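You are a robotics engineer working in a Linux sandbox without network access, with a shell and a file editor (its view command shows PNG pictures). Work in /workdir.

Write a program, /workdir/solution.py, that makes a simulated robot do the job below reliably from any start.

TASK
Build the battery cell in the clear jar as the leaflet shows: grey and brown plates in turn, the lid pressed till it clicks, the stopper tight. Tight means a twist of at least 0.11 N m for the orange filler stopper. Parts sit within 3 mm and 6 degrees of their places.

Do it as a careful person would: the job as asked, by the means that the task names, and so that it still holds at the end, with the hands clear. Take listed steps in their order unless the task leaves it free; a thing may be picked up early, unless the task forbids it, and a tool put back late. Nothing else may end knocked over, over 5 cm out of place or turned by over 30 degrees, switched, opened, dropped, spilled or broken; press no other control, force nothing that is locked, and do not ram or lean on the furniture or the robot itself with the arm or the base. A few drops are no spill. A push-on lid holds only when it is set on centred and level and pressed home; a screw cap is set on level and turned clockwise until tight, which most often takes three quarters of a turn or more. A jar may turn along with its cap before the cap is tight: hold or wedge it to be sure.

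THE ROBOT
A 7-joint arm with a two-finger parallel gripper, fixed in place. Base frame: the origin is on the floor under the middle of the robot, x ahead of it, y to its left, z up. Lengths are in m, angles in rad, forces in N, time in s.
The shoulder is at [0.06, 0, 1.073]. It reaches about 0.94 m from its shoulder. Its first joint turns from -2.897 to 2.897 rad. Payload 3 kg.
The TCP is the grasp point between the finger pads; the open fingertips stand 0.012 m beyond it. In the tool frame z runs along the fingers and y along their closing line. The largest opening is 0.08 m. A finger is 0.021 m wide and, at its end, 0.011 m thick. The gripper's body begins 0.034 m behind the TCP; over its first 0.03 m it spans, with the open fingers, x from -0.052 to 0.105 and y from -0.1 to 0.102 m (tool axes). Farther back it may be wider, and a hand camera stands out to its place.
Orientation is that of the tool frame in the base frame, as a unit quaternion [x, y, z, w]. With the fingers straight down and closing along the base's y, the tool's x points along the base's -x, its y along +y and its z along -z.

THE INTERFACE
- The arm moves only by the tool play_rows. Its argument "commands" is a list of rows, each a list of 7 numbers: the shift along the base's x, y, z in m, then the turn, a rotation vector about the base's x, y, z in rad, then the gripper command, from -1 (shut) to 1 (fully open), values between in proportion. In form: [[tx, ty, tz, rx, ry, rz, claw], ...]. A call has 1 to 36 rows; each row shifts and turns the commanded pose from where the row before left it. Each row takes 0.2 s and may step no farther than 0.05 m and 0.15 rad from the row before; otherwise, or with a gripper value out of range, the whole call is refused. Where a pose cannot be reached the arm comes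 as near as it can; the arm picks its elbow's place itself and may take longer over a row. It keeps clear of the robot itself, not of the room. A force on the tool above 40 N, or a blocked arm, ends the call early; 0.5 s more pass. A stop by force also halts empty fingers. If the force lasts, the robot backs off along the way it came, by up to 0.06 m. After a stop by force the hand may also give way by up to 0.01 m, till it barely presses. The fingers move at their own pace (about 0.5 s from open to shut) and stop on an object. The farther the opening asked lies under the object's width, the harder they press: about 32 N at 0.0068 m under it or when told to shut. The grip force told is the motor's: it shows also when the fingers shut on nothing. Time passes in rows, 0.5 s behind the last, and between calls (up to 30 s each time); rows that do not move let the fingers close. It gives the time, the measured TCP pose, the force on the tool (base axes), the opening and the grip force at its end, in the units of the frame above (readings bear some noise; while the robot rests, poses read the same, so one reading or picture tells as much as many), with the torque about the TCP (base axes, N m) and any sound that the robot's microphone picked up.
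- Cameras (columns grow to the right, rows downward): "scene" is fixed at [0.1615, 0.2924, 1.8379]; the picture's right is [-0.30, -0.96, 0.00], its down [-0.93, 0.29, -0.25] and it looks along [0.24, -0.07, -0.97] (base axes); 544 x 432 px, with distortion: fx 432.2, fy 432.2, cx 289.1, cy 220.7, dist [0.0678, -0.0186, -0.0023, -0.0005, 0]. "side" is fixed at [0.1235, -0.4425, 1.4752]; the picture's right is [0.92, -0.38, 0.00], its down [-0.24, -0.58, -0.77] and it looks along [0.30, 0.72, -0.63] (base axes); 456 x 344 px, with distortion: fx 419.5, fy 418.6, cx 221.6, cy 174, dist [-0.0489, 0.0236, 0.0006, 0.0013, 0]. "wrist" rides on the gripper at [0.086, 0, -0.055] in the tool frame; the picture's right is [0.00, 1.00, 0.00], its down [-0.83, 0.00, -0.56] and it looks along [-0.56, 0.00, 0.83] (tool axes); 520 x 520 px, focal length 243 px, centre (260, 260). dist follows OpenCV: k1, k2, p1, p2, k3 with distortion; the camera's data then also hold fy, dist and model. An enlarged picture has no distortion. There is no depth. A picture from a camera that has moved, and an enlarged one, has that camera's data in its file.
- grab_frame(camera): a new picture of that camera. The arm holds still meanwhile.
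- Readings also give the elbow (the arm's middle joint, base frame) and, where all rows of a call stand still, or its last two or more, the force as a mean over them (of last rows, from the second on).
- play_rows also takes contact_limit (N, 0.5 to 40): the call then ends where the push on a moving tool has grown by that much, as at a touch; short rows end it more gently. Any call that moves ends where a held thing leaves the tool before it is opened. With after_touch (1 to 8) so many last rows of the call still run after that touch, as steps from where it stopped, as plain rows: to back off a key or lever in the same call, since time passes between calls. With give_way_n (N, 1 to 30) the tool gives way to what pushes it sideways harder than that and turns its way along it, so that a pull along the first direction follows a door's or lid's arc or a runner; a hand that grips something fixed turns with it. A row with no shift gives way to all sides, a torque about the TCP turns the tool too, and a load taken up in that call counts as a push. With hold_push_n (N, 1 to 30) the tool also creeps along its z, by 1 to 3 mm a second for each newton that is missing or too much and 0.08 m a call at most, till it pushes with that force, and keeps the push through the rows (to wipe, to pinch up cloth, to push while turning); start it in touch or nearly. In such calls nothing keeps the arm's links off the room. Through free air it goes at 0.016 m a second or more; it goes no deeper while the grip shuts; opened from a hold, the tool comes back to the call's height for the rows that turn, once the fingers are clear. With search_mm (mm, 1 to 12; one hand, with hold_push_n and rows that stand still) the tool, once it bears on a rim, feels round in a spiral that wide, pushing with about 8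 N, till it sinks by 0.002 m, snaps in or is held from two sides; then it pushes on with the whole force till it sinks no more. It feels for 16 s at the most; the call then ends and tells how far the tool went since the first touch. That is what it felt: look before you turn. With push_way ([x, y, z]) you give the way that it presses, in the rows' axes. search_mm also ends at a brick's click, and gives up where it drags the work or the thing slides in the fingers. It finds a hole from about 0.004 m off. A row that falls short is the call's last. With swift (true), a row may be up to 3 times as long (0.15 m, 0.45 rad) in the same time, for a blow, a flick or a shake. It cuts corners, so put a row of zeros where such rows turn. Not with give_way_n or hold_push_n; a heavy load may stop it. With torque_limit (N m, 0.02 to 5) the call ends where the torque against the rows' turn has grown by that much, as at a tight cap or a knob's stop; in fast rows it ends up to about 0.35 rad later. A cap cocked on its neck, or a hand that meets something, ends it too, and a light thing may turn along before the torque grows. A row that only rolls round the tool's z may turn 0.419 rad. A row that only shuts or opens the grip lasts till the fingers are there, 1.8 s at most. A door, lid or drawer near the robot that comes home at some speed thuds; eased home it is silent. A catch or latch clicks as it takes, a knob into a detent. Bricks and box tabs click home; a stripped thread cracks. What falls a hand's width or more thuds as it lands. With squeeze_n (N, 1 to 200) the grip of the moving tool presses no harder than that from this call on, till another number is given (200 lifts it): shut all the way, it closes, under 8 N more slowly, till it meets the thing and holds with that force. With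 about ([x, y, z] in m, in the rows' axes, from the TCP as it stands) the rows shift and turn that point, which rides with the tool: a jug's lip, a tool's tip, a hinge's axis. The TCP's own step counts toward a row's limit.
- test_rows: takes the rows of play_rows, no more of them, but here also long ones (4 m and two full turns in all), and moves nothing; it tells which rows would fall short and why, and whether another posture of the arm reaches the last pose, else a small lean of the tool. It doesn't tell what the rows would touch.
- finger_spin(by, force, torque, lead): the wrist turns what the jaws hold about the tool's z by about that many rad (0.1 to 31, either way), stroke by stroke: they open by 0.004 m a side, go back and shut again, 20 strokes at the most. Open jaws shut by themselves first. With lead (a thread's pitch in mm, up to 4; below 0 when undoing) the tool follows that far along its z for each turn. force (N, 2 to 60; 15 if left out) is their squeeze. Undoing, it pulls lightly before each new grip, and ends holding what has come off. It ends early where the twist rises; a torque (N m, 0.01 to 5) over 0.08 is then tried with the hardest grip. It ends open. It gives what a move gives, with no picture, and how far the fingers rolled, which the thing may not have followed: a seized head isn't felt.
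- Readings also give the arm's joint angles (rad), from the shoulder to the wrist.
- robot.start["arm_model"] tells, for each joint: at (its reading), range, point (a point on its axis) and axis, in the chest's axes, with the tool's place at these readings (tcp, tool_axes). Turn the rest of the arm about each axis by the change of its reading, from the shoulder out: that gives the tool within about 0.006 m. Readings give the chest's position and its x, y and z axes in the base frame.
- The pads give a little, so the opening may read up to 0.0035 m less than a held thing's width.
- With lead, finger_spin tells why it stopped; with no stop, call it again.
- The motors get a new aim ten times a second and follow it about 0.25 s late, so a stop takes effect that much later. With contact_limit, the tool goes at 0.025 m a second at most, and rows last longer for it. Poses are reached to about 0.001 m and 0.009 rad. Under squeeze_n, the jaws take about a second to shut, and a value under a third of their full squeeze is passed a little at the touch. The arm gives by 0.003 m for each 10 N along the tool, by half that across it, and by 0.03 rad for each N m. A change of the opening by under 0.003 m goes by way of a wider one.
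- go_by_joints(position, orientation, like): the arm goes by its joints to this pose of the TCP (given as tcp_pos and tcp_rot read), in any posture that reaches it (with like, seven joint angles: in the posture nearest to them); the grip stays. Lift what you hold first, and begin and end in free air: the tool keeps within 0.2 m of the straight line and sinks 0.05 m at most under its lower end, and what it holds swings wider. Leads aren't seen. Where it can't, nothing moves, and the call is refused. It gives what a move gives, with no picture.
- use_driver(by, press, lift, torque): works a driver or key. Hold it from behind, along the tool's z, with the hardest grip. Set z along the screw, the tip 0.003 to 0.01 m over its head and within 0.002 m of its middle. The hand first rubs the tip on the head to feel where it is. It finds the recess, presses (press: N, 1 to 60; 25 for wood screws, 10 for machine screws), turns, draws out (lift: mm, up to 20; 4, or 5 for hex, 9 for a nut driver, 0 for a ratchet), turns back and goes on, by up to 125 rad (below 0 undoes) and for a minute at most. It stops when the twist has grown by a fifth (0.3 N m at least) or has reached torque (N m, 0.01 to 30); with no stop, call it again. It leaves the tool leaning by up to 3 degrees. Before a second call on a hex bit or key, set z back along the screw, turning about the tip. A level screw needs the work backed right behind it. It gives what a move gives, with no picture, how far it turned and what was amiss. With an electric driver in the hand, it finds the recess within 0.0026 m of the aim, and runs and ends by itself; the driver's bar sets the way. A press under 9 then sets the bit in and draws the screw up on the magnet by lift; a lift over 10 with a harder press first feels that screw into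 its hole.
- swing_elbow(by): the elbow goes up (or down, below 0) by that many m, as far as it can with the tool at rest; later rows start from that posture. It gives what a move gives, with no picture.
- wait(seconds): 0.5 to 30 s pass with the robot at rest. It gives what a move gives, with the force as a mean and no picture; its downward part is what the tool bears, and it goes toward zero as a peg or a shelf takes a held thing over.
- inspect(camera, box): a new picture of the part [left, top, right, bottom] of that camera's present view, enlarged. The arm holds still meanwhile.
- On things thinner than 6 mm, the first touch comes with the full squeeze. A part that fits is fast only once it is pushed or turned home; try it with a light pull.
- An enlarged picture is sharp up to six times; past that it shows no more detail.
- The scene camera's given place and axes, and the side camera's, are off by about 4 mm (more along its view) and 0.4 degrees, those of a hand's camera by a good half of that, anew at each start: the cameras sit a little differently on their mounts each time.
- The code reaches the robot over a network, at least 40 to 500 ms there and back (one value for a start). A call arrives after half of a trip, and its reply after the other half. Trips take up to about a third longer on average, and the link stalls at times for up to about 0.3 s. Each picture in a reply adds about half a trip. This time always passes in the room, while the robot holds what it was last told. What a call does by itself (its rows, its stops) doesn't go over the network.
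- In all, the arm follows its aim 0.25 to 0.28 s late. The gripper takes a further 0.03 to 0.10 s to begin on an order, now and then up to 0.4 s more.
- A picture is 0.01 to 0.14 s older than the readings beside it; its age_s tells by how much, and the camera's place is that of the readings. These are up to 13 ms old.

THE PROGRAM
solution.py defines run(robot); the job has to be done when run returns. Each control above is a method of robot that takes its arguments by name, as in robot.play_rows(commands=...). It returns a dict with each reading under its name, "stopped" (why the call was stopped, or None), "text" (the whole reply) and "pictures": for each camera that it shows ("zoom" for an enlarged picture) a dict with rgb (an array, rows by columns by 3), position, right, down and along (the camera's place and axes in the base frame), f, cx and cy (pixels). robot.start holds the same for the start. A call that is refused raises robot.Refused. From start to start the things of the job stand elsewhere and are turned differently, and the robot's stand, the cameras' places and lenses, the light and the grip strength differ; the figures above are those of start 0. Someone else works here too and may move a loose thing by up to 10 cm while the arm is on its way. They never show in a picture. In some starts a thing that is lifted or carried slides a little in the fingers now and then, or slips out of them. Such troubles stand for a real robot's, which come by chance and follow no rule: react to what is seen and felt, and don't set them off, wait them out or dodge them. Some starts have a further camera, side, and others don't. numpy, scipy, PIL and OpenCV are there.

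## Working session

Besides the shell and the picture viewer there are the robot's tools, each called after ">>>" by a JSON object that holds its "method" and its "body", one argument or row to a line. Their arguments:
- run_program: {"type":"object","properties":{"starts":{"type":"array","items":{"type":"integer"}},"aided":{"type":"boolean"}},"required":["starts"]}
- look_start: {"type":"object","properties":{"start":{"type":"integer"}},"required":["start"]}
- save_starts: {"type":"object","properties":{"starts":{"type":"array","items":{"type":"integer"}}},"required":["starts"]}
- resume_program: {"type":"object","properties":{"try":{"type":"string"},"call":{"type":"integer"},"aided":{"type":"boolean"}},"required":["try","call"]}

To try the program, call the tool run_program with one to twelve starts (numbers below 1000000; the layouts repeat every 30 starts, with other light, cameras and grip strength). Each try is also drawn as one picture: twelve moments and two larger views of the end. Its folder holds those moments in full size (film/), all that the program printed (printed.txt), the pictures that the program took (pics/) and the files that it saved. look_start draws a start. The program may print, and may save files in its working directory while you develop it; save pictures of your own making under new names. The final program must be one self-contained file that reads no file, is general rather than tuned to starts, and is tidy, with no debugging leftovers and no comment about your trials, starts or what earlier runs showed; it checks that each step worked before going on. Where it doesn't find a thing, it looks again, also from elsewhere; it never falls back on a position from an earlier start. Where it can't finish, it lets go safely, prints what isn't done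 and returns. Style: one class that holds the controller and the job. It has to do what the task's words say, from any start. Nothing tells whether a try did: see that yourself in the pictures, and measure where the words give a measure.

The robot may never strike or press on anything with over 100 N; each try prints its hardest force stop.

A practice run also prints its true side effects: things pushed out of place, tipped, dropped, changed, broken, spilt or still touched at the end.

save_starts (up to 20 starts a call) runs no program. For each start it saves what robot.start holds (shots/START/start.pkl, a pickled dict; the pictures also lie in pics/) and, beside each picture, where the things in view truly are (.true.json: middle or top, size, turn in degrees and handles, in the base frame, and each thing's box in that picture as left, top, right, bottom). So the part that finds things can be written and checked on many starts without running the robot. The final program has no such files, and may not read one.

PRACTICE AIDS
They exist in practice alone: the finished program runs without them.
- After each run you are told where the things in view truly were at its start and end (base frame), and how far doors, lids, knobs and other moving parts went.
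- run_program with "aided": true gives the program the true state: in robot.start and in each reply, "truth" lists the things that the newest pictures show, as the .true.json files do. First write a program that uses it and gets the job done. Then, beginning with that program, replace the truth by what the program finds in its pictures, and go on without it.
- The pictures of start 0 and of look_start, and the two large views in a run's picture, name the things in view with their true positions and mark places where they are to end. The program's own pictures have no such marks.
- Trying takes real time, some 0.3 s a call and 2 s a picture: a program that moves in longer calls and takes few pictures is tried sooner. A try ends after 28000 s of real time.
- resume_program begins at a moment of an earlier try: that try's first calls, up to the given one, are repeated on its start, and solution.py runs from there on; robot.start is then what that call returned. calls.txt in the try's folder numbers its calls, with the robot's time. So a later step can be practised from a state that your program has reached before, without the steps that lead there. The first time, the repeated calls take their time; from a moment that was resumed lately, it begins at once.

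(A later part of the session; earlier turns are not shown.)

```bash
cd /workdir; ls; ls src; wc -l src/*; cat src/a_geo.py src/b_models.py
```

```text
__pycache__
cell.py
dev.py
devrun.py
dims.py
lg
meas.py
off.py
pics
runs
sheet.py
shots
solution.py
src
start0
truths.py
a_geo.py
b_models.py
c_init.py
d_see.py
e_find.py
f_job.py
  167 src/a_geo.py
  107 src/b_models.py
  205 src/c_init.py
  226 src/d_see.py
  205 src/e_find.py
  179 src/f_job.py
 1089 total
"""Builds the battery cell: nine plates in turn, two straps, the lid and the filler stopper.

Every thing on the table has a model made of convex pieces. The models are searched for by
colour, fitted to the edges in the wrist camera's pictures, and used to plan grasps and paths
that keep clear of everything else. Poses are 4 x 4 matrices in the base frame, in metres;
the models are written in millimetres, with the origin in the middle of the underside.
"""
from itertools import product
from types import SimpleNamespace

import cv2
import numpy as np
from scipy.spatial import ConvexHull
from scipy.spatial.transform import Rotation

MM = 0.001
DEG = np.pi / 180
X, Y, Z = np.eye(3)
DOWN = np.diag([-1.0, 1.0, -1.0, 1.0])

TABLE, WOOD, LEAD, BLACK, BROWN, CREAM, RED, BLUE, ORANGE, ANY, GLASS = range(11)
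SIGHTS = np.array([(np.sqrt(1 - z * z) * np.cos(2.39996 * i), np.sqrt(1 - z * z) * np.sin(2.39996 * i), z)
                   for i, z in enumerate(np.linspace(-0.995, 0.995, 200))])


def pose(at=(0, 0, 0), turn=(0, 0, 0)):
    matrix = np.eye(4)
    matrix[:3, :3] = Rotation.from_rotvec(turn).as_matrix()
    matrix[:3, 3] = at
    return matrix


def shifted(matrix, by):
    return pose(by) @ matrix


def place(matrix, points):
    return points @ np.swapaxes(matrix[..., :3, :3], -1, -2) + matrix[..., None, :3, 3]


def difference(start, end):
    """The shift and the turn, in base axes, that lead from one pose to another."""
    turn = end[..., :3, :3] @ np.swapaxes(start[..., :3, :3], -1, -2)
    return np.concatenate([end[..., :3, 3] - start[..., :3, 3], Rotation.from_matrix(turn).as_rotvec()], -1)


def nudged(matrix, step, pivot=(0, 0, 0)):
    """The pose after a step (shift, turn) in base axes; it turns about its own point `pivot`."""
    moved = np.broadcast_to(matrix, step.shape[:-1] + (4, 4)).copy()
    moved[..., :3, :3] = Rotation.from_rotvec(step[..., 3:]).as_matrix() @ matrix[..., :3, :3]
    moved[..., :3, 3] += step[..., :3] + (matrix[..., :3, :3] - moved[..., :3, :3]) @ np.asarray(pivot, float)
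    return moved


def spread(shift, height, tilt, turn):
    """How far off a pose may be: sideways and in height (mm), in tilt and in turn (degrees)."""
    return np.array([shift * MM, shift * MM, height * MM, tilt * DEG, tilt * DEG, turn * DEG])


def unit(vectors):
    return vectors / np.maximum(np.linalg.norm(vectors, axis=-1, keepdims=True), 1e-12)


def box_gaps(poses, halves, other_poses, other_halves):
    """How far apart pairs of boxes are at least, by the axis that separates them best."""
    turn = np.swapaxes(poses[:, :3, :3], 1, 2) @ other_poses[:, :3, :3]
    offset = np.einsum("nij,ni->nj", poses[:, :3, :3], other_poses[:, :3, 3] - poses[:, :3, 3])
    own, other = np.broadcast_to(np.eye(3), turn.shape), np.swapaxes(turn, 1, 2)
    axes = unit(np.concatenate([own, other, np.cross(own[:, :, None], other[:, None]).reshape(-1, 9, 3) + 1e-9], 1))
    return (np.abs(axes @ offset[..., None]) - np.abs(axes) @ halves[..., None]
            - np.abs(axes @ turn) @ other_halves[..., None]).max((1, 2))


def boxes_of(shape, poses, keep=slice(None)):
    """The poses and half sizes of a shape's boxes, for one pose of it or many."""
    middles, halves = shape.boxes[keep, 0], shape.boxes[keep, 1]
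    frames = np.repeat(poses[..., None, :, :], len(middles), -3)
    frames[..., :3, 3] = place(poses, middles)
    return frames, halves


def gaps_between(moving, fixed):
    """For each pose of the moving boxes, the least gap to the fixed ones (up to 0.05 m)."""
    (frames, halves), (fixed_frames, fixed_halves) = moving, fixed
    local = np.einsum("bij,nabi->nabj", fixed_frames[:, :3, :3], frames[:, :, None, :3, 3] - fixed_frames[:, :3, 3])
    rough = np.linalg.norm(np.maximum(np.abs(local) - fixed_halves, 0), axis=-1) - np.linalg.norm(halves, axis=1)[:, None]
    n, a, b = np.nonzero(rough < 0.05)
    gaps = np.full(len(frames), 0.05)
    if len(n):
        np.minimum.at(gaps, n, np.maximum(box_gaps(frames[n, a], halves[a], fixed_frames[b], fixed_halves[b]), rough[n, a, b]))
    return gaps


def block(xs, ys, zs):
    return np.array(list(product(xs, ys, zs)), float)


def drum(radius, zs, x=0.0):
    angles = np.arange(0, 360, 15) * DEG
    return np.array([(x + r * np.cos(a), r * np.sin(a), z)
                     for r, z in zip(np.broadcast_to(radius, len(zs)), zs) for a in angles])


def cast(shape, eye, rays, through_glass=False):
    """For rays from one point, in the shape's frame: 1 / depth (0 for a miss) and the face hit."""
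    gap = shape.planes[:, 3] - shape.planes[:, :3] @ eye
    gap[np.abs(gap) < 1e-9] = 1e-9
    nearness = (shape.planes[:, :3] / gap[:, None]).astype(np.float32) @ rays.T.astype(np.float32)
    best, face = np.zeros(len(rays), np.float32), np.zeros(len(rays), int)
    for faces in shape.pieces:
        front, back = faces[gap[faces] < 0], faces[gap[faces] > 0]
        if len(front) == 0 or (through_glass and shape.colours[faces[0]] == GLASS):
            continue
        entry = nearness[front].min(0)
        hit = np.flatnonzero(entry > np.maximum(nearness[back].max(0), best))
        best[hit] = entry[hit]
        face[hit] = front[nearness[front][:, hit].argmin(0)]
    return best, face


def make_shape(*solids):
    """A model from convex solids, each given as (colour, corner points in mm)."""
    planes, colours, pieces, edges, triangles, boxes = [], [], [], [], [], []
    for colour, corners in solids:
        corners = np.asarray(corners, float) * MM
        hull = ConvexHull(corners)
        faces, face_of = np.unique(np.round(hull.equations, 6) + 0.0, axis=0, return_inverse=True)
        pieces.append(len(planes) + np.arange(len(faces)))
        planes.extend(faces * [1, 1, 1, -1])
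        colours.extend([colour] * len(faces))
        low, high = corners.min(0), corners.max(0)
        if min(high - low) > 0.5 * MM and (colour == GLASS or solids[0][0] != GLASS):
            boxes.append([(low + high) / 2, (high - low) / 2])
        if colour == GLASS:
            continue
        for i, simplex in enumerate(hull.simplices):
            triangles.append((corners[simplex], hull.equations[i, :3], colour))
            for k, j in enumerate(hull.neighbors[i]):
                a, b = corners[np.delete(simplex, k)]
                if j > i and face_of[i] != face_of[j] and np.linalg.norm(b - a) > 0.9 * MM:
                    edges.append((a, b, hull.equations[i, :3], hull.equations[j, :3]))
    corners = np.vstack([points for _, points in solids]) * MM
    middle = (corners.min(0) + corners.max(0)) / 2
    shape = SimpleNamespace(planes=np.array(planes), colours=np.array(colours), pieces=pieces, solids=solids,
                            boxes=np.array(boxes), corners=corners[ConvexHull(corners).vertices], middle=middle,
                            radius=np.linalg.norm(corners - middle, axis=1).max())
    shape.edges = np.array([(a + t * (b - a), unit(b - a), left, right) for a, b, left, right in edges
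                            for n in [int(np.linalg.norm(b - a) / min(shape.radius / 16, 5 * MM)) + 1]
                            for t in (np.arange(n) + 0.5) / n]).reshape(-1, 4, 3)
    shape.spots, shape.spot_colours, shape.spot_areas = surface_spots(shape, triangles)
    return shape


def surface_spots(shape, triangles, count=500):
    """Points strewn over a shape, their colours, and the area each shows towards each of SIGHTS."""
    corners, normals, colours = (np.array(column) for column in zip(*triangles))
    areas = np.linalg.norm(np.cross(corners[:, 1] - corners[:, 0], corners[:, 2] - corners[:, 0]), axis=1) / 2
    areas *= (colours != ANY) * np.where(np.isin(colours, (RED, BLUE)), 3, 1)
    if not areas.any():
        return None, None, None
    chosen = np.searchsorted(np.cumsum(areas), (np.arange(count) + 0.5) / count * areas.sum())
    a, b = np.sqrt(np.arange(count) * 0.7548777 % 1), np.arange(count) * 0.5698403 % 1
    spots = np.einsum("kn,nkd->nd", [1 - a, a * (1 - b), a * b], corners[chosen])
    shown = np.array([np.maximum(normals[chosen] @ sight, 0)
                      * (cast(shape, sight, spots - sight, shape.colours[0] == GLASS)[0] < 1.0003) for sight in SIGHTS])
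    seen = shown.max(0) > 0.3
    return spots[seen].astype(np.float32), colours[chosen][seen], (shown[:, seen] * areas.sum() / count).astype(np.float32)


def plate_shape(colour):
    solids = [(colour, block((-40, 40), (-2, 2), (0, 68))), (colour, block((18, 32), (-2, 2), (68, 95)))]
    if colour == BROWN:
        solids += [(CREAM, block((-40, 40), (side * 2, side * 2.03), (0, 52))) for side in (-1, 1)]
    return make_shape(*solids)


def rack_shape(slots):
    return make_shape((WOOD, block((-55, 55), (-20 * slots - 5, 20 * slots + 5), (0, 26))))


def strap_shape(length, colour):
    return make_shape((LEAD, block((-11, 11), (-length / 2, length / 2), (0, 12))),
                      (LEAD, drum((6.3, 6.3, 5), (12, 34.5, 36))), (colour, drum(4.8, (36, 36.1))))


def jar_shape():
    ribs = [(ANY, np.vstack([block(xs, (y - 1.4, y + 1.4), (8, 70)), block(xs, (y - 0.35, y + 0.35), [77])]))
            for xs in ((-41, -35), (35, 41)) for y in range(-36, 37, 8)]
    labels = [(colour, block(xs, (-42.35, -42.3), (45.8, 65.8))) for colour, xs in ((BLUE, (-35, -15)), (RED, (15, 35)))]
    return make_shape((GLASS, block((-45, 45), (-42, 42), (0, 80))), *ribs, *labels)


def lid_shape():
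    prints = [solid for colour, side in ((BLUE, -1), (RED, 1)) for solid in (
        (colour, drum(11.5, (41, 41.1), 25 * side)), (ANY, drum(7.6, (41.1, 41.2), 25 * side)),
        (colour, block((21 * side, 39 * side), (-37, -19), (41, 41.1))))]
    return make_shape((BLACK, block((-48, 48), (-45, 45), (0, 41))), (BLACK, drum(11.8, (41, 55))), *prints)


SHAPES = {
    "base": make_shape((WOOD, block((-75, 75), (-70, 70), (0, 11))), (WOOD, block((-62, 62), (-58, 58), (11, 33))),
                       (GLASS, block((-46, 46), (-43, 43), (12, 92)))),
    "jar": jar_shape(),
    "grey rack": rack_shape(5),
    "brown rack": rack_shape(4),
    "grey plate": plate_shape(LEAD),
    "brown plate": plate_shape(BROWN),
    "long strap": strap_shape(73, BLUE),
    "short strap": strap_shape(57, RED),
    "lid": lid_shape(),
    "stopper": make_shape((ORANGE, drum(6.8, (0, 9.3))), (ORANGE, drum((14.3, 14.3, 7), (9.3, 26, 28.3)))),
    "leaflet": make_shape((CREAM, block((-215, 215), (0, 3), (0, 305)))),
    "rest": make_shape((WOOD, block((-30, 30), (-30, 30), (0, 15))), (ANY, drum(7.3, (15, 15.1)))),
}
FINGER = make_shape((ANY, block((-9, 9), (0, 12), (-6, 12))), (ANY, block((-10.5, 10.5), (4, 19), (-13, -6))),
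                    (ANY, block((-11, 11), (8, 26), (-34, -13))))
HAND = make_shape((ANY, block((-22, 22), (-103, 103), (-55, -33))), (ANY, block((-33, 33), (-105, 105), (-105, -55))),
                  (ANY, block((-55, -22), (-20, 20), (-92, -45))), (ANY, block((22, 72), (-12, 12), (-100, -64))),
                  (ANY, block((72, 113), (-18, 18), (-90, -46))), (ANY, block((-50, 50), (-90, 90), (-160, -105))))

# Tint (red over green, blue over green, brightness; as logarithms, against the table's) of each colour.
PALETTE = [(np.float32(mean), 1 / np.float32(scatter)) for mean, scatter in (
    ((0.02, -0.012, -0.25), (0.03, 0.022, 0.4)),  # table
    ((0.365, -0.475, -0.45), (0.035, 0.055, 0.35)),  # wood
    ((0.135, -0.1, -0.65), (0.03, 0.025, 0.45)),  # lead
    ((0.12, -0.08, -1.25), (0.04, 0.035, 0.38)),  # black
    ((0.48, -0.33, -1.25), (0.07, 0.06, 0.35)),  # brown
    ((0.185, -0.21, -0.15), (0.035, 0.028, 0.33)),  # cream
    ((1.2, -0.21, -0.55), (0.22, 0.06, 0.3)),  # red
    ((-0.27, 0.38, -0.52), (0.1, 0.1, 0.3)),  # blue
    ((0.76, -0.88, -0.42), (0.06, 0.12, 0.3)))]  # orange
HOVER = 0.075  # the hand first stops this far before a grasp
APPROACH, RELEASE = 14 * MM, 10 * MM  # the fingers open by this much more than a part is wide
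TABLE_HEIGHT = 0.74  # a first guess; the close look at the jar measures it
ARM_RADII = np.array([0.065, 0.075, 0.09, 0.075, 0.07, 0.085])
MOUNT_SPREAD = np.array([2.5 * MM, 2.5 * MM, 3.5 * MM, 0.3 * DEG, 0.3 * DEG, 0.3 * DEG])

# How a thing can rest on the table, as turns from upright.
RESTS = {kind: [(0, 0, 0)] for kind in SHAPES}
RESTS["leaflet"] = [X * -30.4 * DEG]
RESTS["stopper"] += [X * 90 * DEG, X * 180 * DEG]


def grip(centre, closing, lean, width, floor=None, back=0.0, cost=0.0, approach=-Z):
    """The two tool poses, in a part's frame, that shut along `closing` on `centre` (mm), leaning about
    that line. With a `floor` the TCP lies just so high that the fingertips clear it."""
    ahead = Rotation.from_rotvec(closing * lean * DEG).apply(approach)
    at = np.array(centre, float) - back * ahead
    if floor is not None:
        at[2] = floor + 1.5 + 12 * np.cos(lean * DEG) + 9 * abs(np.sin(lean * DEG))
    grips = []
    for side in (closing, -closing):
        tool = pose(at * MM)
        tool[:3, :3] = np.column_stack([np.cross(side, ahead), side, ahead])
        grips.append(SimpleNamespace(tool=tool, width=width * MM, centre=np.array(centre) * MM, cost=cost + (lean / 60) ** 2))
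    return grips


ROUND = [np.array([np.cos(angle), np.sin(angle), 0]) for angle in np.arange(0, 180, 15) * DEG]
PLATE_GRIPS = [g for lean in range(-90, 91, 15) for g in grip((25, 0, 87), X, lean, 14)]
STRAP_GRIPS = [g for lean in range(-30, 31, 10) for g in grip((0, 0, 6), X, lean, 22, floor=0)] + [
    g for way, lean in product(ROUND, range(-60, 61, 15)) for g in grip((0, 0, 25), way, lean, 12.6, floor=12, cost=2)]
GRIPS = {
    "grey plate": PLATE_GRIPS, "brown plate": PLATE_GRIPS, "long strap": STRAP_GRIPS, "short strap": STRAP_GRIPS,
    "lid": [g for way, lean in product(ROUND, range(-50, 51, 10)) for g in grip((0, 0, 48), way, lean, 23.6, floor=40.5)],
    "stopper": [g for way, lean in product(ROUND, range(-130, 131, 10)) for g in grip((0, 0, 18), way, lean, 28.6, back=3.5)],
}

# The parts in the leaflet's order: kind, place in the jar's frame (mm), turn (degrees), and from how
# high above that place (mm) the part is already guided by what it goes into.
STEPS = [(("grey plate", "brown plate")[k % 2], (0, 32 - 8 * k, 8), (180, 0)[k % 2], 69) for k in range(9)] + [
    ("long strap", (-25, 0, 97), 0, 7), ("short strap", (25, 0, 97), 0, 7), ("lid", (0, 0, 74), 0, 22),
    ("stopper", (0, 0, 123), 0, 7)]
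SYMMETRY = {"long strap": 2, "short strap": 2, "stopper": 24}
```

```bash
cd /workdir; cat src/c_init.py src/d_see.py
```

```text
class CellBuilder:
    """Controls the arm and does the job. A step that goes wrong raises RuntimeError."""

    def __init__(self, robot):
        self.robot = robot
        self.random = np.random.default_rng(0)
        self.things = {}
        self.held = None
        self.sounds = ""
        self.table = TABLE_HEIGHT
        self.table_shade = None
        self.mount_error = np.eye(4)
        self.opening = 0.08
        self.note(robot.start)
        self.wrist = self.view_of(robot.start["pictures"]["wrist"])
        self.mount = np.linalg.inv(self.tool) @ self.wrist.given
        arm = robot.start["arm_model"]
        chest = pose(robot.start["chest position"])
        chest[:3, :3] = np.transpose(robot.start["chest axes"])
        self.joint_points = place(chest, np.array(arm["point"]))
        self.joint_axes = unit(np.array(arm["axis"]) @ chest[:3, :3].T)
        self.joint_zero = np.array(arm["at"])
        self.joint_range = np.transpose(arm["range"]) + [[0.08], [-0.08]]
        self.joint_range[0, 3] = 0.7
        self.tool_zero = self.tool
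        self.shoulder = self.joint_points[0]

    def placed(self):
        """The things whose places are known."""
        return [thing for thing in self.things.values() if thing.pose is not None]

    def add(self, name, kind, at=None):
        self.things[name] = SimpleNamespace(name=name, kind=kind, shape=SHAPES[kind], pose=at, lost=at is None,
                                            rack=None, done=False)
        return self.things[name]

    def middle(self, thing):
        return place(thing.pose, thing.shape.middle[None])[0]

    # ------------------------------------------------------------------ the arm

    def note(self, reply):
        """Takes over the readings of a reply."""
        self.tool = pose(reply["tcp_pos"], Rotation.from_quat(reply["tcp_rot"]).as_rotvec())
        self.width, self.joints = reply["width"], np.array(reply["joint angles"])
        self.force = np.array(reply.get("mean force") or reply["force"])
        self.sounds += str(reply.get("heard") or "")
        if self.held:
            self.held.thing.pose = self.tool @ self.held.at
            if self.width < self.held.width - min(5 * MM, self.held.width / 2):
                thing, self.held = self.held.thing, None
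                thing.lost = True
                raise RuntimeError(f"the {thing.name} slipped out of the fingers")
        return reply

    def forward(self, joints):
        """Tool poses, and points and directions of the joint axes, for rows of joint angles."""
        motion = np.tile(np.eye(4), (len(joints), 1, 1))
        points, axes = [], []
        for point, axis, angle in zip(self.joint_points, self.joint_axes, (joints - self.joint_zero).T):
            points.append(motion[:, :3, :3] @ point + motion[:, :3, 3])
            axes.append(motion[:, :3, :3] @ axis)
            motion = motion @ nudged(np.eye(4), np.outer(angle, np.r_[0, 0, 0, axis]), point)
        return motion @ self.tool_zero, np.stack(points, 1), np.stack(axes, 1)

    def inverse(self, tools):
        """Joint angles with the elbow up for tool poses, and whether they reach them."""
        away = tools[:, :3, 3] - 0.2 * tools[:, :3, 2] - self.shoulder
        joints = np.tile([0, 0.3, 0, 2.0, 0, 0.9, 0], (len(tools), 1))
        joints[:, 0] = np.arctan2(away[:, 1], away[:, 0])
        twist = Rotation.from_matrix(np.swapaxes(self.forward(joints)[0][:, :3, :3], 1, 2) @ tools[:, :3, :3]).as_quat()
        lowest = self.joint_range[:, 6].mean() - np.pi
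        joints[:, 6] = (2 * np.arctan2(twist[:, 2], twist[:, 3]) - lowest) % (2 * np.pi) + lowest
        for pull in np.linspace(0.5, -0.2, 36).clip(0):
            joints = joints.clip(*self.joint_range)
            reached, points, axes = self.forward(joints)
            error = difference(reached, tools)
            slopes = np.concatenate([np.cross(axes, reached[:, None, :3, 3] - points), 0.3 * axes], 2)
            drift = -pull * joints * [0, 0, 0.5, 0, 0.15, 0, 0]
            wanted = error * [1, 1, 1, 0.3, 0.3, 0.3] - np.einsum("nj,njd->nd", drift, slopes)
            gram = np.swapaxes(slopes, 1, 2) @ slopes + (1e-4 + 2e-3 * pull) * np.eye(6)
            step = drift + (slopes @ np.linalg.solve(gram, wanted[..., None]))[..., 0]
            joints = joints + step / np.maximum(np.abs(step).max(1, keepdims=True) / 0.4, 1)
        return joints.clip(*self.joint_range), np.all(np.abs(error) < np.repeat([0.5 * MM, 0.2 * DEG], 3), axis=1)

    def hand_things(self, tool, width):
        fingers = [tool @ pose(turn=Z * turn) @ pose(Y * width / 2) for turn in (0, np.pi)]
        return [SimpleNamespace(shape=FINGER, pose=finger) for finger in fingers] + [SimpleNamespace(shape=HAND, pose=tool)]

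    def obstacles(self, but=()):
        """The boxes of all known things, without the table."""
        boxes = [boxes_of(thing.shape, thing.pose) for thing in self.placed() if all(thing is not other for other in but)]
        boxes.append((pose(-9 * Z)[None], np.zeros((1, 3))))
        return tuple(np.concatenate(column) for column in zip(*boxes))

    def table_box(self):
        return pose(Z * (self.table - 0.1))[None], np.array([[2, 2, 0.1]])

    def hand_gaps(self, tools, width, fixed):
        return np.min([gaps_between(boxes_of(part.shape, part.pose), fixed) for part in self.hand_things(tools, width)], axis=0)

    def arm_gaps(self, joints, fixed):
        """The gaps between the boxes and balls laid round the wrist and the forearm."""
        points = self.forward(joints)[1]
        tools, wrist, elbow = self.forward(joints)[0], points[:, 5], points[:, 3]
        balls = np.stack([tools[:, :3, 3] - 0.21 * tools[:, :3, 2]] + [wrist + t * (elbow - wrist) for t in (0, 0.2, 0.45, 0.7, 1)], 1)
        local = np.einsum("bij,nabi->nabj", fixed[0][:, :3, :3], balls[:, :, None] - fixed[0][:, :3, 3])
        return (np.linalg.norm(np.maximum(np.abs(local) - fixed[1], 0), axis=-1).min(2) - ARM_RADII).min(1)

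    def gaps(self, tools, joints):
        """How much room the arm, the hand and what it holds have at these poses."""
        carried = [self.held.thing] if self.held else []
        fixed = tuple(np.concatenate(pair) for pair in zip(self.obstacles(carried), self.table_box()))
        room = np.minimum(self.hand_gaps(tools, max(self.width, self.opening), fixed), self.arm_gaps(joints, fixed))
        for thing in carried:
            room = np.minimum(room, gaps_between(boxes_of(thing.shape, tools @ self.held.at), fixed))
        return room

    def line(self, start, end, step, turn=0.12):
        """Poses along the straight way from `start` (left out) to `end`."""
        way = difference(start, end)
        count = int(max(np.linalg.norm(way[:3]) / step, np.linalg.norm(way[3:]) / turn)) + 1
        return list(nudged(start, np.outer(np.arange(1, count + 1) / count, way)))

    def follow(self, poses, **options):
        """Plays the poses as rows. Returns why the arm stopped early, or None."""
        claw = self.opening / 0.04 - 1
        while poses:
            part, poses = poses[:30], poses[30:]
            part = self.line(self.tool, part[0], 0.048, 0.145) + part[1:]
            rows = [[*step, claw] for step in difference(np.array([self.tool] + part[:-1]), np.array(part)).tolist()]
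            if not poses:
                rows.append([0, 0, 0, 0, 0, 0, claw])
            reply = self.note(self.robot.play_rows(commands=rows, **options))
            if reply["stopped"]:
                return reply["stopped"]
        return None

    def off(self, target):
        """How far the tool is from a pose, a turn counting as at 0.1 m."""
        return np.linalg.norm(difference(self.tool, target) * [1, 1, 1, 0.1, 0.1, 0.1])

    def move(self, target, step=0.03, within=3 * MM, **options):
        """A straight move through free air."""
        for _ in range(3):
            stopped = self.follow(self.line(self.tool, target, step), **options)
            if stopped:
                raise RuntimeError(f"the hand met something ({stopped})")
            if self.off(target) < within:
                return
        if self.off(target) > 4 * MM:
            raise RuntimeError("the arm falls short of its aim")

    def set_opening(self, opening):
        self.opening = float(np.clip(opening, 0, 0.08))
        self.note(self.robot.play_rows(commands=[[0, 0, 0, 0, 0, 0, self.opening / 0.04 - 1]]))

    def route(self, target, margin):
        """The lowest way up, across and down to a pose that keeps `margin` from everything, or None."""
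        ends = np.array([self.tool, target])
        end_joints, reachable = self.inverse(ends)
        if not reachable[1]:
            return None
        end_joints[0] = self.joints
        least = np.minimum(self.gaps(ends, end_joints) - 2 * MM, margin)
        inwards = unit((self.shoulder - ends[:, :3, 3]) * [1, 1, 0])
        for rise in (None, 0, 0.02, 0.04, 0.07, 0.1, 0.15, 0.2, 0.3):
            tops, top_joints = ends.copy(), end_joints.copy()
            for k in (0, 1) if rise is not None else ():
                lift = Z * (ends[:, 2, 3].max() + rise - ends[k, 2, 3])
                tries = np.array([shifted(ends[k], lift + inwards[k] * pull) for pull in (0, 0.02, 0.05, 0.1, 0.15)])
                joints, reachable = self.inverse(tries)
                if reachable.any() and lift[2] > MM:
                    tops[k], top_joints[k] = tries[reachable.argmax()], joints[reachable.argmax()]
            sweep = np.linspace(*top_joints, 200)
            across = self.forward(sweep)[0]
            across[:, :3, 3] += np.linspace(*(tops - across[[0, -1]])[:, :3, 3], 200)
            steps = difference(across[:-1], across[1:])
            effort = np.cumsum(np.maximum(np.linalg.norm(steps[:, :3], axis=1) / 0.036, np.linalg.norm(steps[:, 3:], axis=1) / 0.11))
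            up, down = self.line(ends[0], tops[0], 0.012), self.line(tops[1], target, 0.012)
            legs = [(up, np.linspace(end_joints[0], top_joints[0], len(up))), (across[::4], sweep[::4]),
                    (down, np.linspace(top_joints[1], end_joints[1], len(down)))]
            rooms = [self.gaps(np.array(poses), joints) for poses, joints in legs]
            if rooms[0].min() >= least[0] and rooms[2].min() >= least[1] and rooms[1].min() >= (margin if rise is not None else min(least)):
                rows = list(across[1:][np.flatnonzero(np.diff(effort.astype(int)))]) + [tops[1]]
                return self.line(ends[0], tops[0], 0.036) + rows + self.line(tops[1], target, 0.03)
        return None

    def travel(self, target, within=3 * MM):
        """Goes to a pose by a way that is clear."""
        if abs(self.joints[2]) > 0.5 and abs(self.inverse(self.tool[None])[0][0, 2]) < 0.25:
            self.note(self.robot.swing_elbow(by=0.2))
        poses = self.route(target, 0.025) or self.route(target, 0.01)
        if poses is None:
            raise RuntimeError("there is no clear way")
        stopped = self.follow(poses)
        if stopped:
            raise RuntimeError(f"the hand met something ({stopped})")
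        if self.off(target) > 0.01:
            self.note(self.robot.go_by_joints(position=target[:3, 3].tolist(), like=self.inverse(target[None])[0][0].tolist(),
                                              orientation=Rotation.from_matrix(target[:3, :3]).as_quat().tolist()))
        if self.off(target) > within:
            self.move(target, within=within)

    # ------------------------------------------------------------------ seeing

    def view_of(self, picture):
        given = np.eye(4)
        given[:3] = np.column_stack([picture[key] for key in ("right", "down", "along", "position")])
        return SimpleNamespace(given=given, f=picture["f"], centre=np.array([picture["cx"], picture["cy"]]),
                               rgb=cv2.GaussianBlur(picture["rgb"].astype(np.float32), (0, 0), 0.7),
                               hand=self.hand_things(self.tool, self.width), chance=None)

    def project(self, view, points):
        """Pixels and depths of points."""
        local = place(np.linalg.inv(view.given @ self.mount_error).astype(points.dtype), points)
        depth = np.maximum(local[..., 2], 1e-3)
        return local[..., :2] * (view.f / depth[..., None]) + view.centre.astype(points.dtype), depth

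    def rays(self, view, pixels):
        """The camera's place, and the rays through pixels, each of depth 1."""
        camera = view.given @ self.mount_error
        return camera[:3, 3], np.column_stack([(pixels - view.centre) / view.f, np.ones(len(pixels))]) @ camera[:3, :3].T

    def trace(self, view, pixels, things, through_glass=False):
        """What the models put at these pixels: depth, colour, normal and the number of the thing."""
        eye, rays = self.rays(view, pixels)
        nearness = np.maximum(rays[:, 2] / (self.table - 2 * MM - eye[2]), 1e-3)
        colour, normal, owner = np.full(len(rays), TABLE), np.tile(Z, (len(rays), 1)), np.full(len(rays), -1)
        ways = unit(rays)
        for number, thing in enumerate(things + view.hand):
            turn, shape = thing.pose[:3, :3], thing.shape
            towards = turn @ shape.middle + thing.pose[:3, 3] - eye
            near = np.flatnonzero(towards @ towards - (ways @ towards) ** 2 < shape.radius ** 2)
            if len(near):
                found, face = cast(shape, (eye - thing.pose[:3, 3]) @ turn, rays[near] @ turn, through_glass)
                wins = found > nearness[near]
                near, face = near[wins], face[wins]
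                nearness[near], colour[near], owner[near] = found[wins], shape.colours[face], number
                normal[near] = shape.planes[face, :3] @ turn.T
        return 1 / nearness, colour, normal, owner

    def chances(self, rgb):
        """For each pixel and colour of the palette, how well they agree, from 0 to 1."""
        logs = np.log(rgb + 4) - self.table_shade
        tint = np.stack([logs[..., 0] - logs[..., 1], logs[..., 2] - logs[..., 1], logs.mean(-1)], -1)
        misfit = np.stack([(((tint - mean) * scale) ** 2).sum(-1) for mean, scale in PALETTE], -1)
        agreement = (1 + misfit / 6) ** -4
        return (agreement / np.maximum(agreement.max(-1, keepdims=True), 0.008)).astype(np.float32)

    def edge_clues(self, thing, view, reach):
        """The thing's visible edge points, each with the picture's best edges within `reach` of it."""
        things = [thing] + [other for other in self.placed() if other is not thing]
        camera = view.given @ self.mount_error
        points = place(thing.pose, thing.shape.edges[:, 0])
        along, left, right = np.moveaxis(thing.shape.edges[:, 1:] @ thing.pose[:3, :3].T, 1, 0)
        sight = unit(points - camera[:3, 3])
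        faces_left, faces_right = (left * sight).sum(1) < 0, (right * sight).sum(1) < 0
        sheet = np.cross(sight, along)
        pixels, depth = self.project(view, points)
        keep = (faces_left != faces_right) | (faces_left & ((left * right).sum(1) < 0.8))
        keep &= (np.linalg.norm(sheet, axis=1) > 0.25) & (depth > 0.03)
        keep &= np.all((pixels > 5) & (pixels < np.array(view.rgb.shape[1::-1]) - 6), axis=1)
        points, pixels, depth, sheet = points[keep], pixels[keep], depth[keep], sheet[keep]
        across = unit(sheet @ camera[:3, :2])
        traced = self.trace(view, np.vstack([pixels, pixels - 2.5 * across, pixels + 2.5 * across]), things, True)
        far, colour, normal, owner = (np.stack(np.split(values, 3)) for values in traced)
        keep = (far[0] > depth - 1.2 * MM) & np.any(owner[1:] == 0, axis=0) & np.all(owner < len(things), axis=0)
        keep &= (colour[1] != colour[2]) | ((normal[1] * normal[2]).sum(1) < 0.8)
        if keep.sum() < 6:
            return None
        points, pixels, across, colour, owner = points[keep], pixels[keep], across[keep], colour[1:, keep], owner[1:, keep]
        size = depth[keep] / view.f
        steps = np.arange(-int(reach / size.min()) - 6, int(reach / size.min()) + 7)
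        line = pixels[:, None] + steps[:, None] * across[:, None]
        sideways = across[:, None, ::-1] * [1, -1]
        profile = np.mean([cv2.remap(view.rgb, (line + k * sideways).astype(np.float32), None, cv2.INTER_LINEAR,
                                     borderMode=cv2.BORDER_REPLICATE) for k in (-1.5, 0, 1.5)], axis=0)
        slope = np.linalg.norm(profile[:, 4:-2] - profile[:, 2:-4], axis=-1)
        contrast = (slope / (0.05 * profile[:, 3:-3].mean(-1) + 2.5)) ** 2
        strength = contrast / (contrast + 1)
        chance = np.pad(self.chances(profile), ((0, 0), (0, 0), (0, 1)))
        rows = np.arange(len(points))
        for side, beside in enumerate((chance[:, :-6], chance[:, 6:])):
            mine, other = beside[rows, :, colour[side]], beside[rows, :, colour[1 - side]]
            mine[colour[side] == ANY] = 1
            expected = (owner[side] == 0) | (colour[0] == colour[1])
            strength *= 0.2 + 0.8 * np.where(expected[:, None], mine, 1 - other * (1 - mine))
        before, peak, after = slope[:, :-2], slope[:, 1:-1], slope[:, 2:]
        strength = strength[:, 1:-1] * ((peak > before) & (peak >= after))
        offset = steps[4:-4] + 0.5 * (after - before) / np.maximum(2 * peak - before - after, 1e-6)
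        best = np.argsort(-strength, axis=1)[:, :4]
        way = np.column_stack([across, -((pixels - view.centre) * across).sum(1) / view.f]) @ camera[:3, :3].T
        return SimpleNamespace(points=points, way=way, offsets=offset[rows[:, None], best] * size[:, None],
                               strengths=strength[rows[:, None], best], blur=np.maximum(0.8 * size, 0.25 * MM),
                               weight=np.full(len(points), min(1.0, 60 / len(points))), camera=camera)

    def fit(self, thing, views, doubt, reach, axes=np.eye(3), calibrate=False):
        """Moves a thing's pose onto the edges in the views. `doubt` tells how far off it may be
        (shift and turn, along `axes`). With `calibrate` the camera's mount is fitted as well.
        Returns the share of its visible edges that the pictures bear out."""
        basis = np.kron(np.eye(2), axes) * doubt
        known = np.zeros(12 if calibrate else 6)
        reaches = [max(reach / 2.2 ** k, 1.2 * MM) for k in range(int(np.log(max(reach / MM, 1)) / 0.79) + 2)]
        for reach in reaches:
            clues = [clue for clue in (self.edge_clues(thing, view, reach) for view in views) if clue]
            if not clues:
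                return 0.0
            middle = place(thing.pose, thing.shape.middle[None])
            slopes = []
            for clue in clues:
                slope = [np.hstack([clue.way, np.cross(clue.points - middle, clue.way)]) @ basis]
                if calibrate:
                    lever = np.cross(clue.points - clue.camera[:3, 3], clue.way)
                    slope.append(-np.hstack([clue.way @ clue.camera[:3, :3], lever @ clue.camera[:3, :3]]) * MOUNT_SPREAD)
                slopes.append(np.hstack(slope))
            offsets, strengths, blur, weight = (np.concatenate([getattr(clue, key) for clue in clues])
                                                for key in ("offsets", "strengths", "blur", "weight"))
            step, support = self.best_step(np.vstack(slopes), offsets, strengths, blur, weight, known, reach)
            known += step
            thing.pose = nudged(thing.pose, basis @ step[:6], thing.shape.middle)
            if calibrate:
                self.mount_error = self.mount_error @ pose(*np.split(step[6:] * MOUNT_SPREAD, 2))
        return support

    def best_step(self, slopes, offsets, strengths, blur, weight, known, reach):
        """The step, in units of its spread, that brings most edge points onto edges of the picture."""
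        def agreement(steps, tolerance):
            miss = (offsets - (steps @ slopes.T)[..., None]) / np.maximum(blur, tolerance)[:, None]
            return strengths * np.exp(-0.5 * np.minimum(miss ** 2, 40))

        step = np.zeros(len(known))
        stiffness = slopes.T @ (slopes * weight[:, None])
        scatter = np.linalg.cholesky(np.linalg.inv(stiffness / weight.sum() * len(step) / reach ** 2 * 3 + np.eye(len(step))))
        for scale in (1, 0.5, 0.25) if reach > 1.5 * MM else ():
            tries = step + np.vstack([0 * step, self.random.normal(size=(250, len(step))) @ scatter.T * scale])
            merit = agreement(tries, reach * scale / 4).max(-1) @ weight - 0.25 * ((known + tries) ** 2).sum(1)
            step = tries[merit.argmax()]
        for tolerance in np.geomspace(reach / 5, reach / 10, 6):
            share = agreement(step, 1.5 * np.maximum(blur, tolerance))
            share *= (weight / np.maximum(blur, tolerance) ** 2 / (share.sum(1) + 0.15))[:, None]
            step = np.linalg.solve(slopes.T @ (slopes * share.sum(1)[:, None]) + np.eye(len(step)),
                                   slopes.T @ (share * offsets).sum(1) - known)
        return step, agreement(step, 2 * blur).max(1) @ weight / weight.sum()

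    def evidence(self, view, known):
        """Maps of how much better each colour explains the picture than the known things do, and of their depth."""
        stride = 1 if view.f < 400 else 3
        if view.chance is None:
            view.chance = self.chances(view.rgb[::stride, ::stride])
        rows, columns = np.indices(view.chance.shape[:2])
        pixels = np.column_stack([columns.ravel(), rows.ravel()]) * float(stride)
        depth, colour, _, owner = (values.reshape(*rows.shape, -1)[..., 0] for values in self.trace(view, pixels, known))
        expected = np.take_along_axis(view.chance, np.minimum(colour, ORANGE)[..., None], -1)
        gain = view.chance - np.maximum(expected, 0.3)
        printed = [number for number, thing in enumerate(known) if thing.kind == "leaflet"]
        gain[(colour >= ANY) | np.isin(owner, printed)] = 0
        bare = cv2.morphologyEx(np.uint8(view.chance[..., TABLE] > 0.8), cv2.MORPH_OPEN, np.ones((7, 7)))
        table = np.zeros_like(bare)
        if bare.any():
            cv2.fillConvexPoly(table, cv2.convexHull(cv2.findNonZero(bare)), 1)
        beyond = ((table == 0) & (owner < 0))[..., None] & (np.arange(len(PALETTE)) != CREAM)
        gain[beyond] = np.minimum(gain[beyond], 0)
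        depth[colour == GLASS] = 9
        return SimpleNamespace(view=view, stride=stride, gain=np.pad(gain, ((1, 1), (1, 1), (0, 0))),
                               depth=np.pad(depth, 1), pixels=pixels, counts=np.pad((gain != 0).any(-1), 1))

    def colour_score(self, shape, poses, maps, every=1, by_pixels=False):
        """For each pose: the evidence that the shape gathers there, and the most it could."""
        spots, colours = shape.spots[::every], shape.spot_colours[::every]
        gathered, most = np.zeros((2, len(poses)))
        for chunk in np.array_split(np.arange(len(poses)), len(poses) // 2000 + 1):
            points = place(poses[chunk].astype(np.float32), spots)
            for seen in maps:
                sight = np.einsum("nij,ni->nj", poses[chunk, :3, :3], seen.view.given[:3, 3] - poses[chunk, :3, 3])
                area = shape.spot_areas[:, ::every][((sight - shape.middle) @ SIGHTS.T).argmax(1)]
                pixels, depth = self.project(seen.view, points)
                column, row = (np.clip(pixels[..., k] / seen.stride + 1.5, 0, seen.depth.shape[1 - k] - 1).astype(int)
                               for k in (0, 1))
                area = area / (depth ** 2 if by_pixels else 1) * (depth < seen.depth[row, column] + 0.012)
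                gathered[chunk] += (area * seen.gain[row, column, colours]).sum(1)
                most[chunk] += (area * seen.counts[row, column]).sum(1) * 0.7
        return gathered, most + 1e-9

    def guesses(self, shape, maps, rests, count):
        """Poses that put some spot of the shape on a pixel of its colour. Without `rests`, in any posture."""
        poses = np.tile(np.eye(4), (count, 1, 1))
        if rests is None:
            poses[:, :3, :3] = Rotation.random(count, random_state=self.random).as_matrix()
        else:
            yaw = Rotation.from_rotvec(self.random.uniform(-np.pi, np.pi, (count, 1)) * Z)
            poses[:, :3, :3] = (yaw * Rotation.from_rotvec(self.random.choice(np.array(rests, float), count))).as_matrix()
        poses[:, 2, 3] = self.table - place(poses, shape.corners)[..., 2].min(1)
        if rests is None:
            poses[:, 2, 3] += self.random.choice([0, 0, 0.01, 0.026, 0.026, 0.05, 0.09], count)
        spot = self.random.integers(len(shape.spots), size=count)
        points = place(poses, shape.spots[spot, None])[:, 0]
        source = self.random.integers(len(maps), size=count)
        for (number, seen), colour in product(enumerate(maps), np.unique(shape.spot_colours)):
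            which = np.flatnonzero((source == number) & (shape.spot_colours[spot] == colour))
            weights = np.maximum(cv2.blur(seen.gain[1:-1, 1:-1, colour], (5, 5)), 0).astype(float).ravel() ** 2 + 1e-12
            eye, rays = self.rays(seen.view, seen.pixels[self.random.choice(len(weights), len(which), p=weights / weights.sum())])
            reach = (points[which, 2] - eye[2]) / np.minimum(rays[:, 2], -0.05)
            poses[which, :2, 3] = (eye + rays * reach[:, None] - points[which])[:, :2]
        return poses

    def hunt(self, shape, maps, rests, near=None):
        """The likeliest few poses of a shape by colour, if given within (point, radius) `near`."""
        poses = self.guesses(shape, maps, rests, 12000 if rests else 60000)
        if near is not None:
            poses = poses[np.linalg.norm(place(poses, shape.middle[None])[:, 0, :2] - near[0][:2], axis=1) < near[1]]
        if len(poses) == 0:
            return []
        scores = self.colour_score(shape, poses, maps, 4, not rests)[0]
        freedom = np.array([1, 1, 0, 0, 0, 1]) if rests else np.ones(6)
        for keep, scale in zip((240, 240, 160, 120, 80, 60, 40, 40, 30, 30), np.geomspace(0.25, 0.025, 10)):
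            poses = poses[np.argsort(-scores)[:keep]]
            steps = self.random.normal(size=(len(poses), 14 if rests else 30, 6)) * freedom * scale
            steps *= self.random.uniform(0.3, 1.2, steps.shape[:2] + (1,)) * np.repeat([shape.radius * 0.7, 1], 3)
            steps[:, 0] = 0
            tries = nudged(np.repeat(poses, steps.shape[1], 0), steps.reshape(-1, 6), shape.middle)
            tries[:, 2, 3] += np.maximum(self.table - place(tries, shape.corners)[..., 2].min(1), 0)
            merit = self.colour_score(shape, tries, maps, 2 if keep > 100 else 1, not rests)[0].reshape(steps.shape[:2])
            poses, scores = tries[merit.argmax(1) + np.arange(len(poses)) * steps.shape[1]], merit.max(1)
        best = []
        for found in poses[np.argsort(-scores)][np.sort(-scores) < -0.75 * scores.max()]:
            if all(np.abs(place(found, shape.corners) - place(other, shape.corners)).max() > shape.radius / 4 for other in best):
                best.append(found)
        return best[:4 if rests else 8]
```

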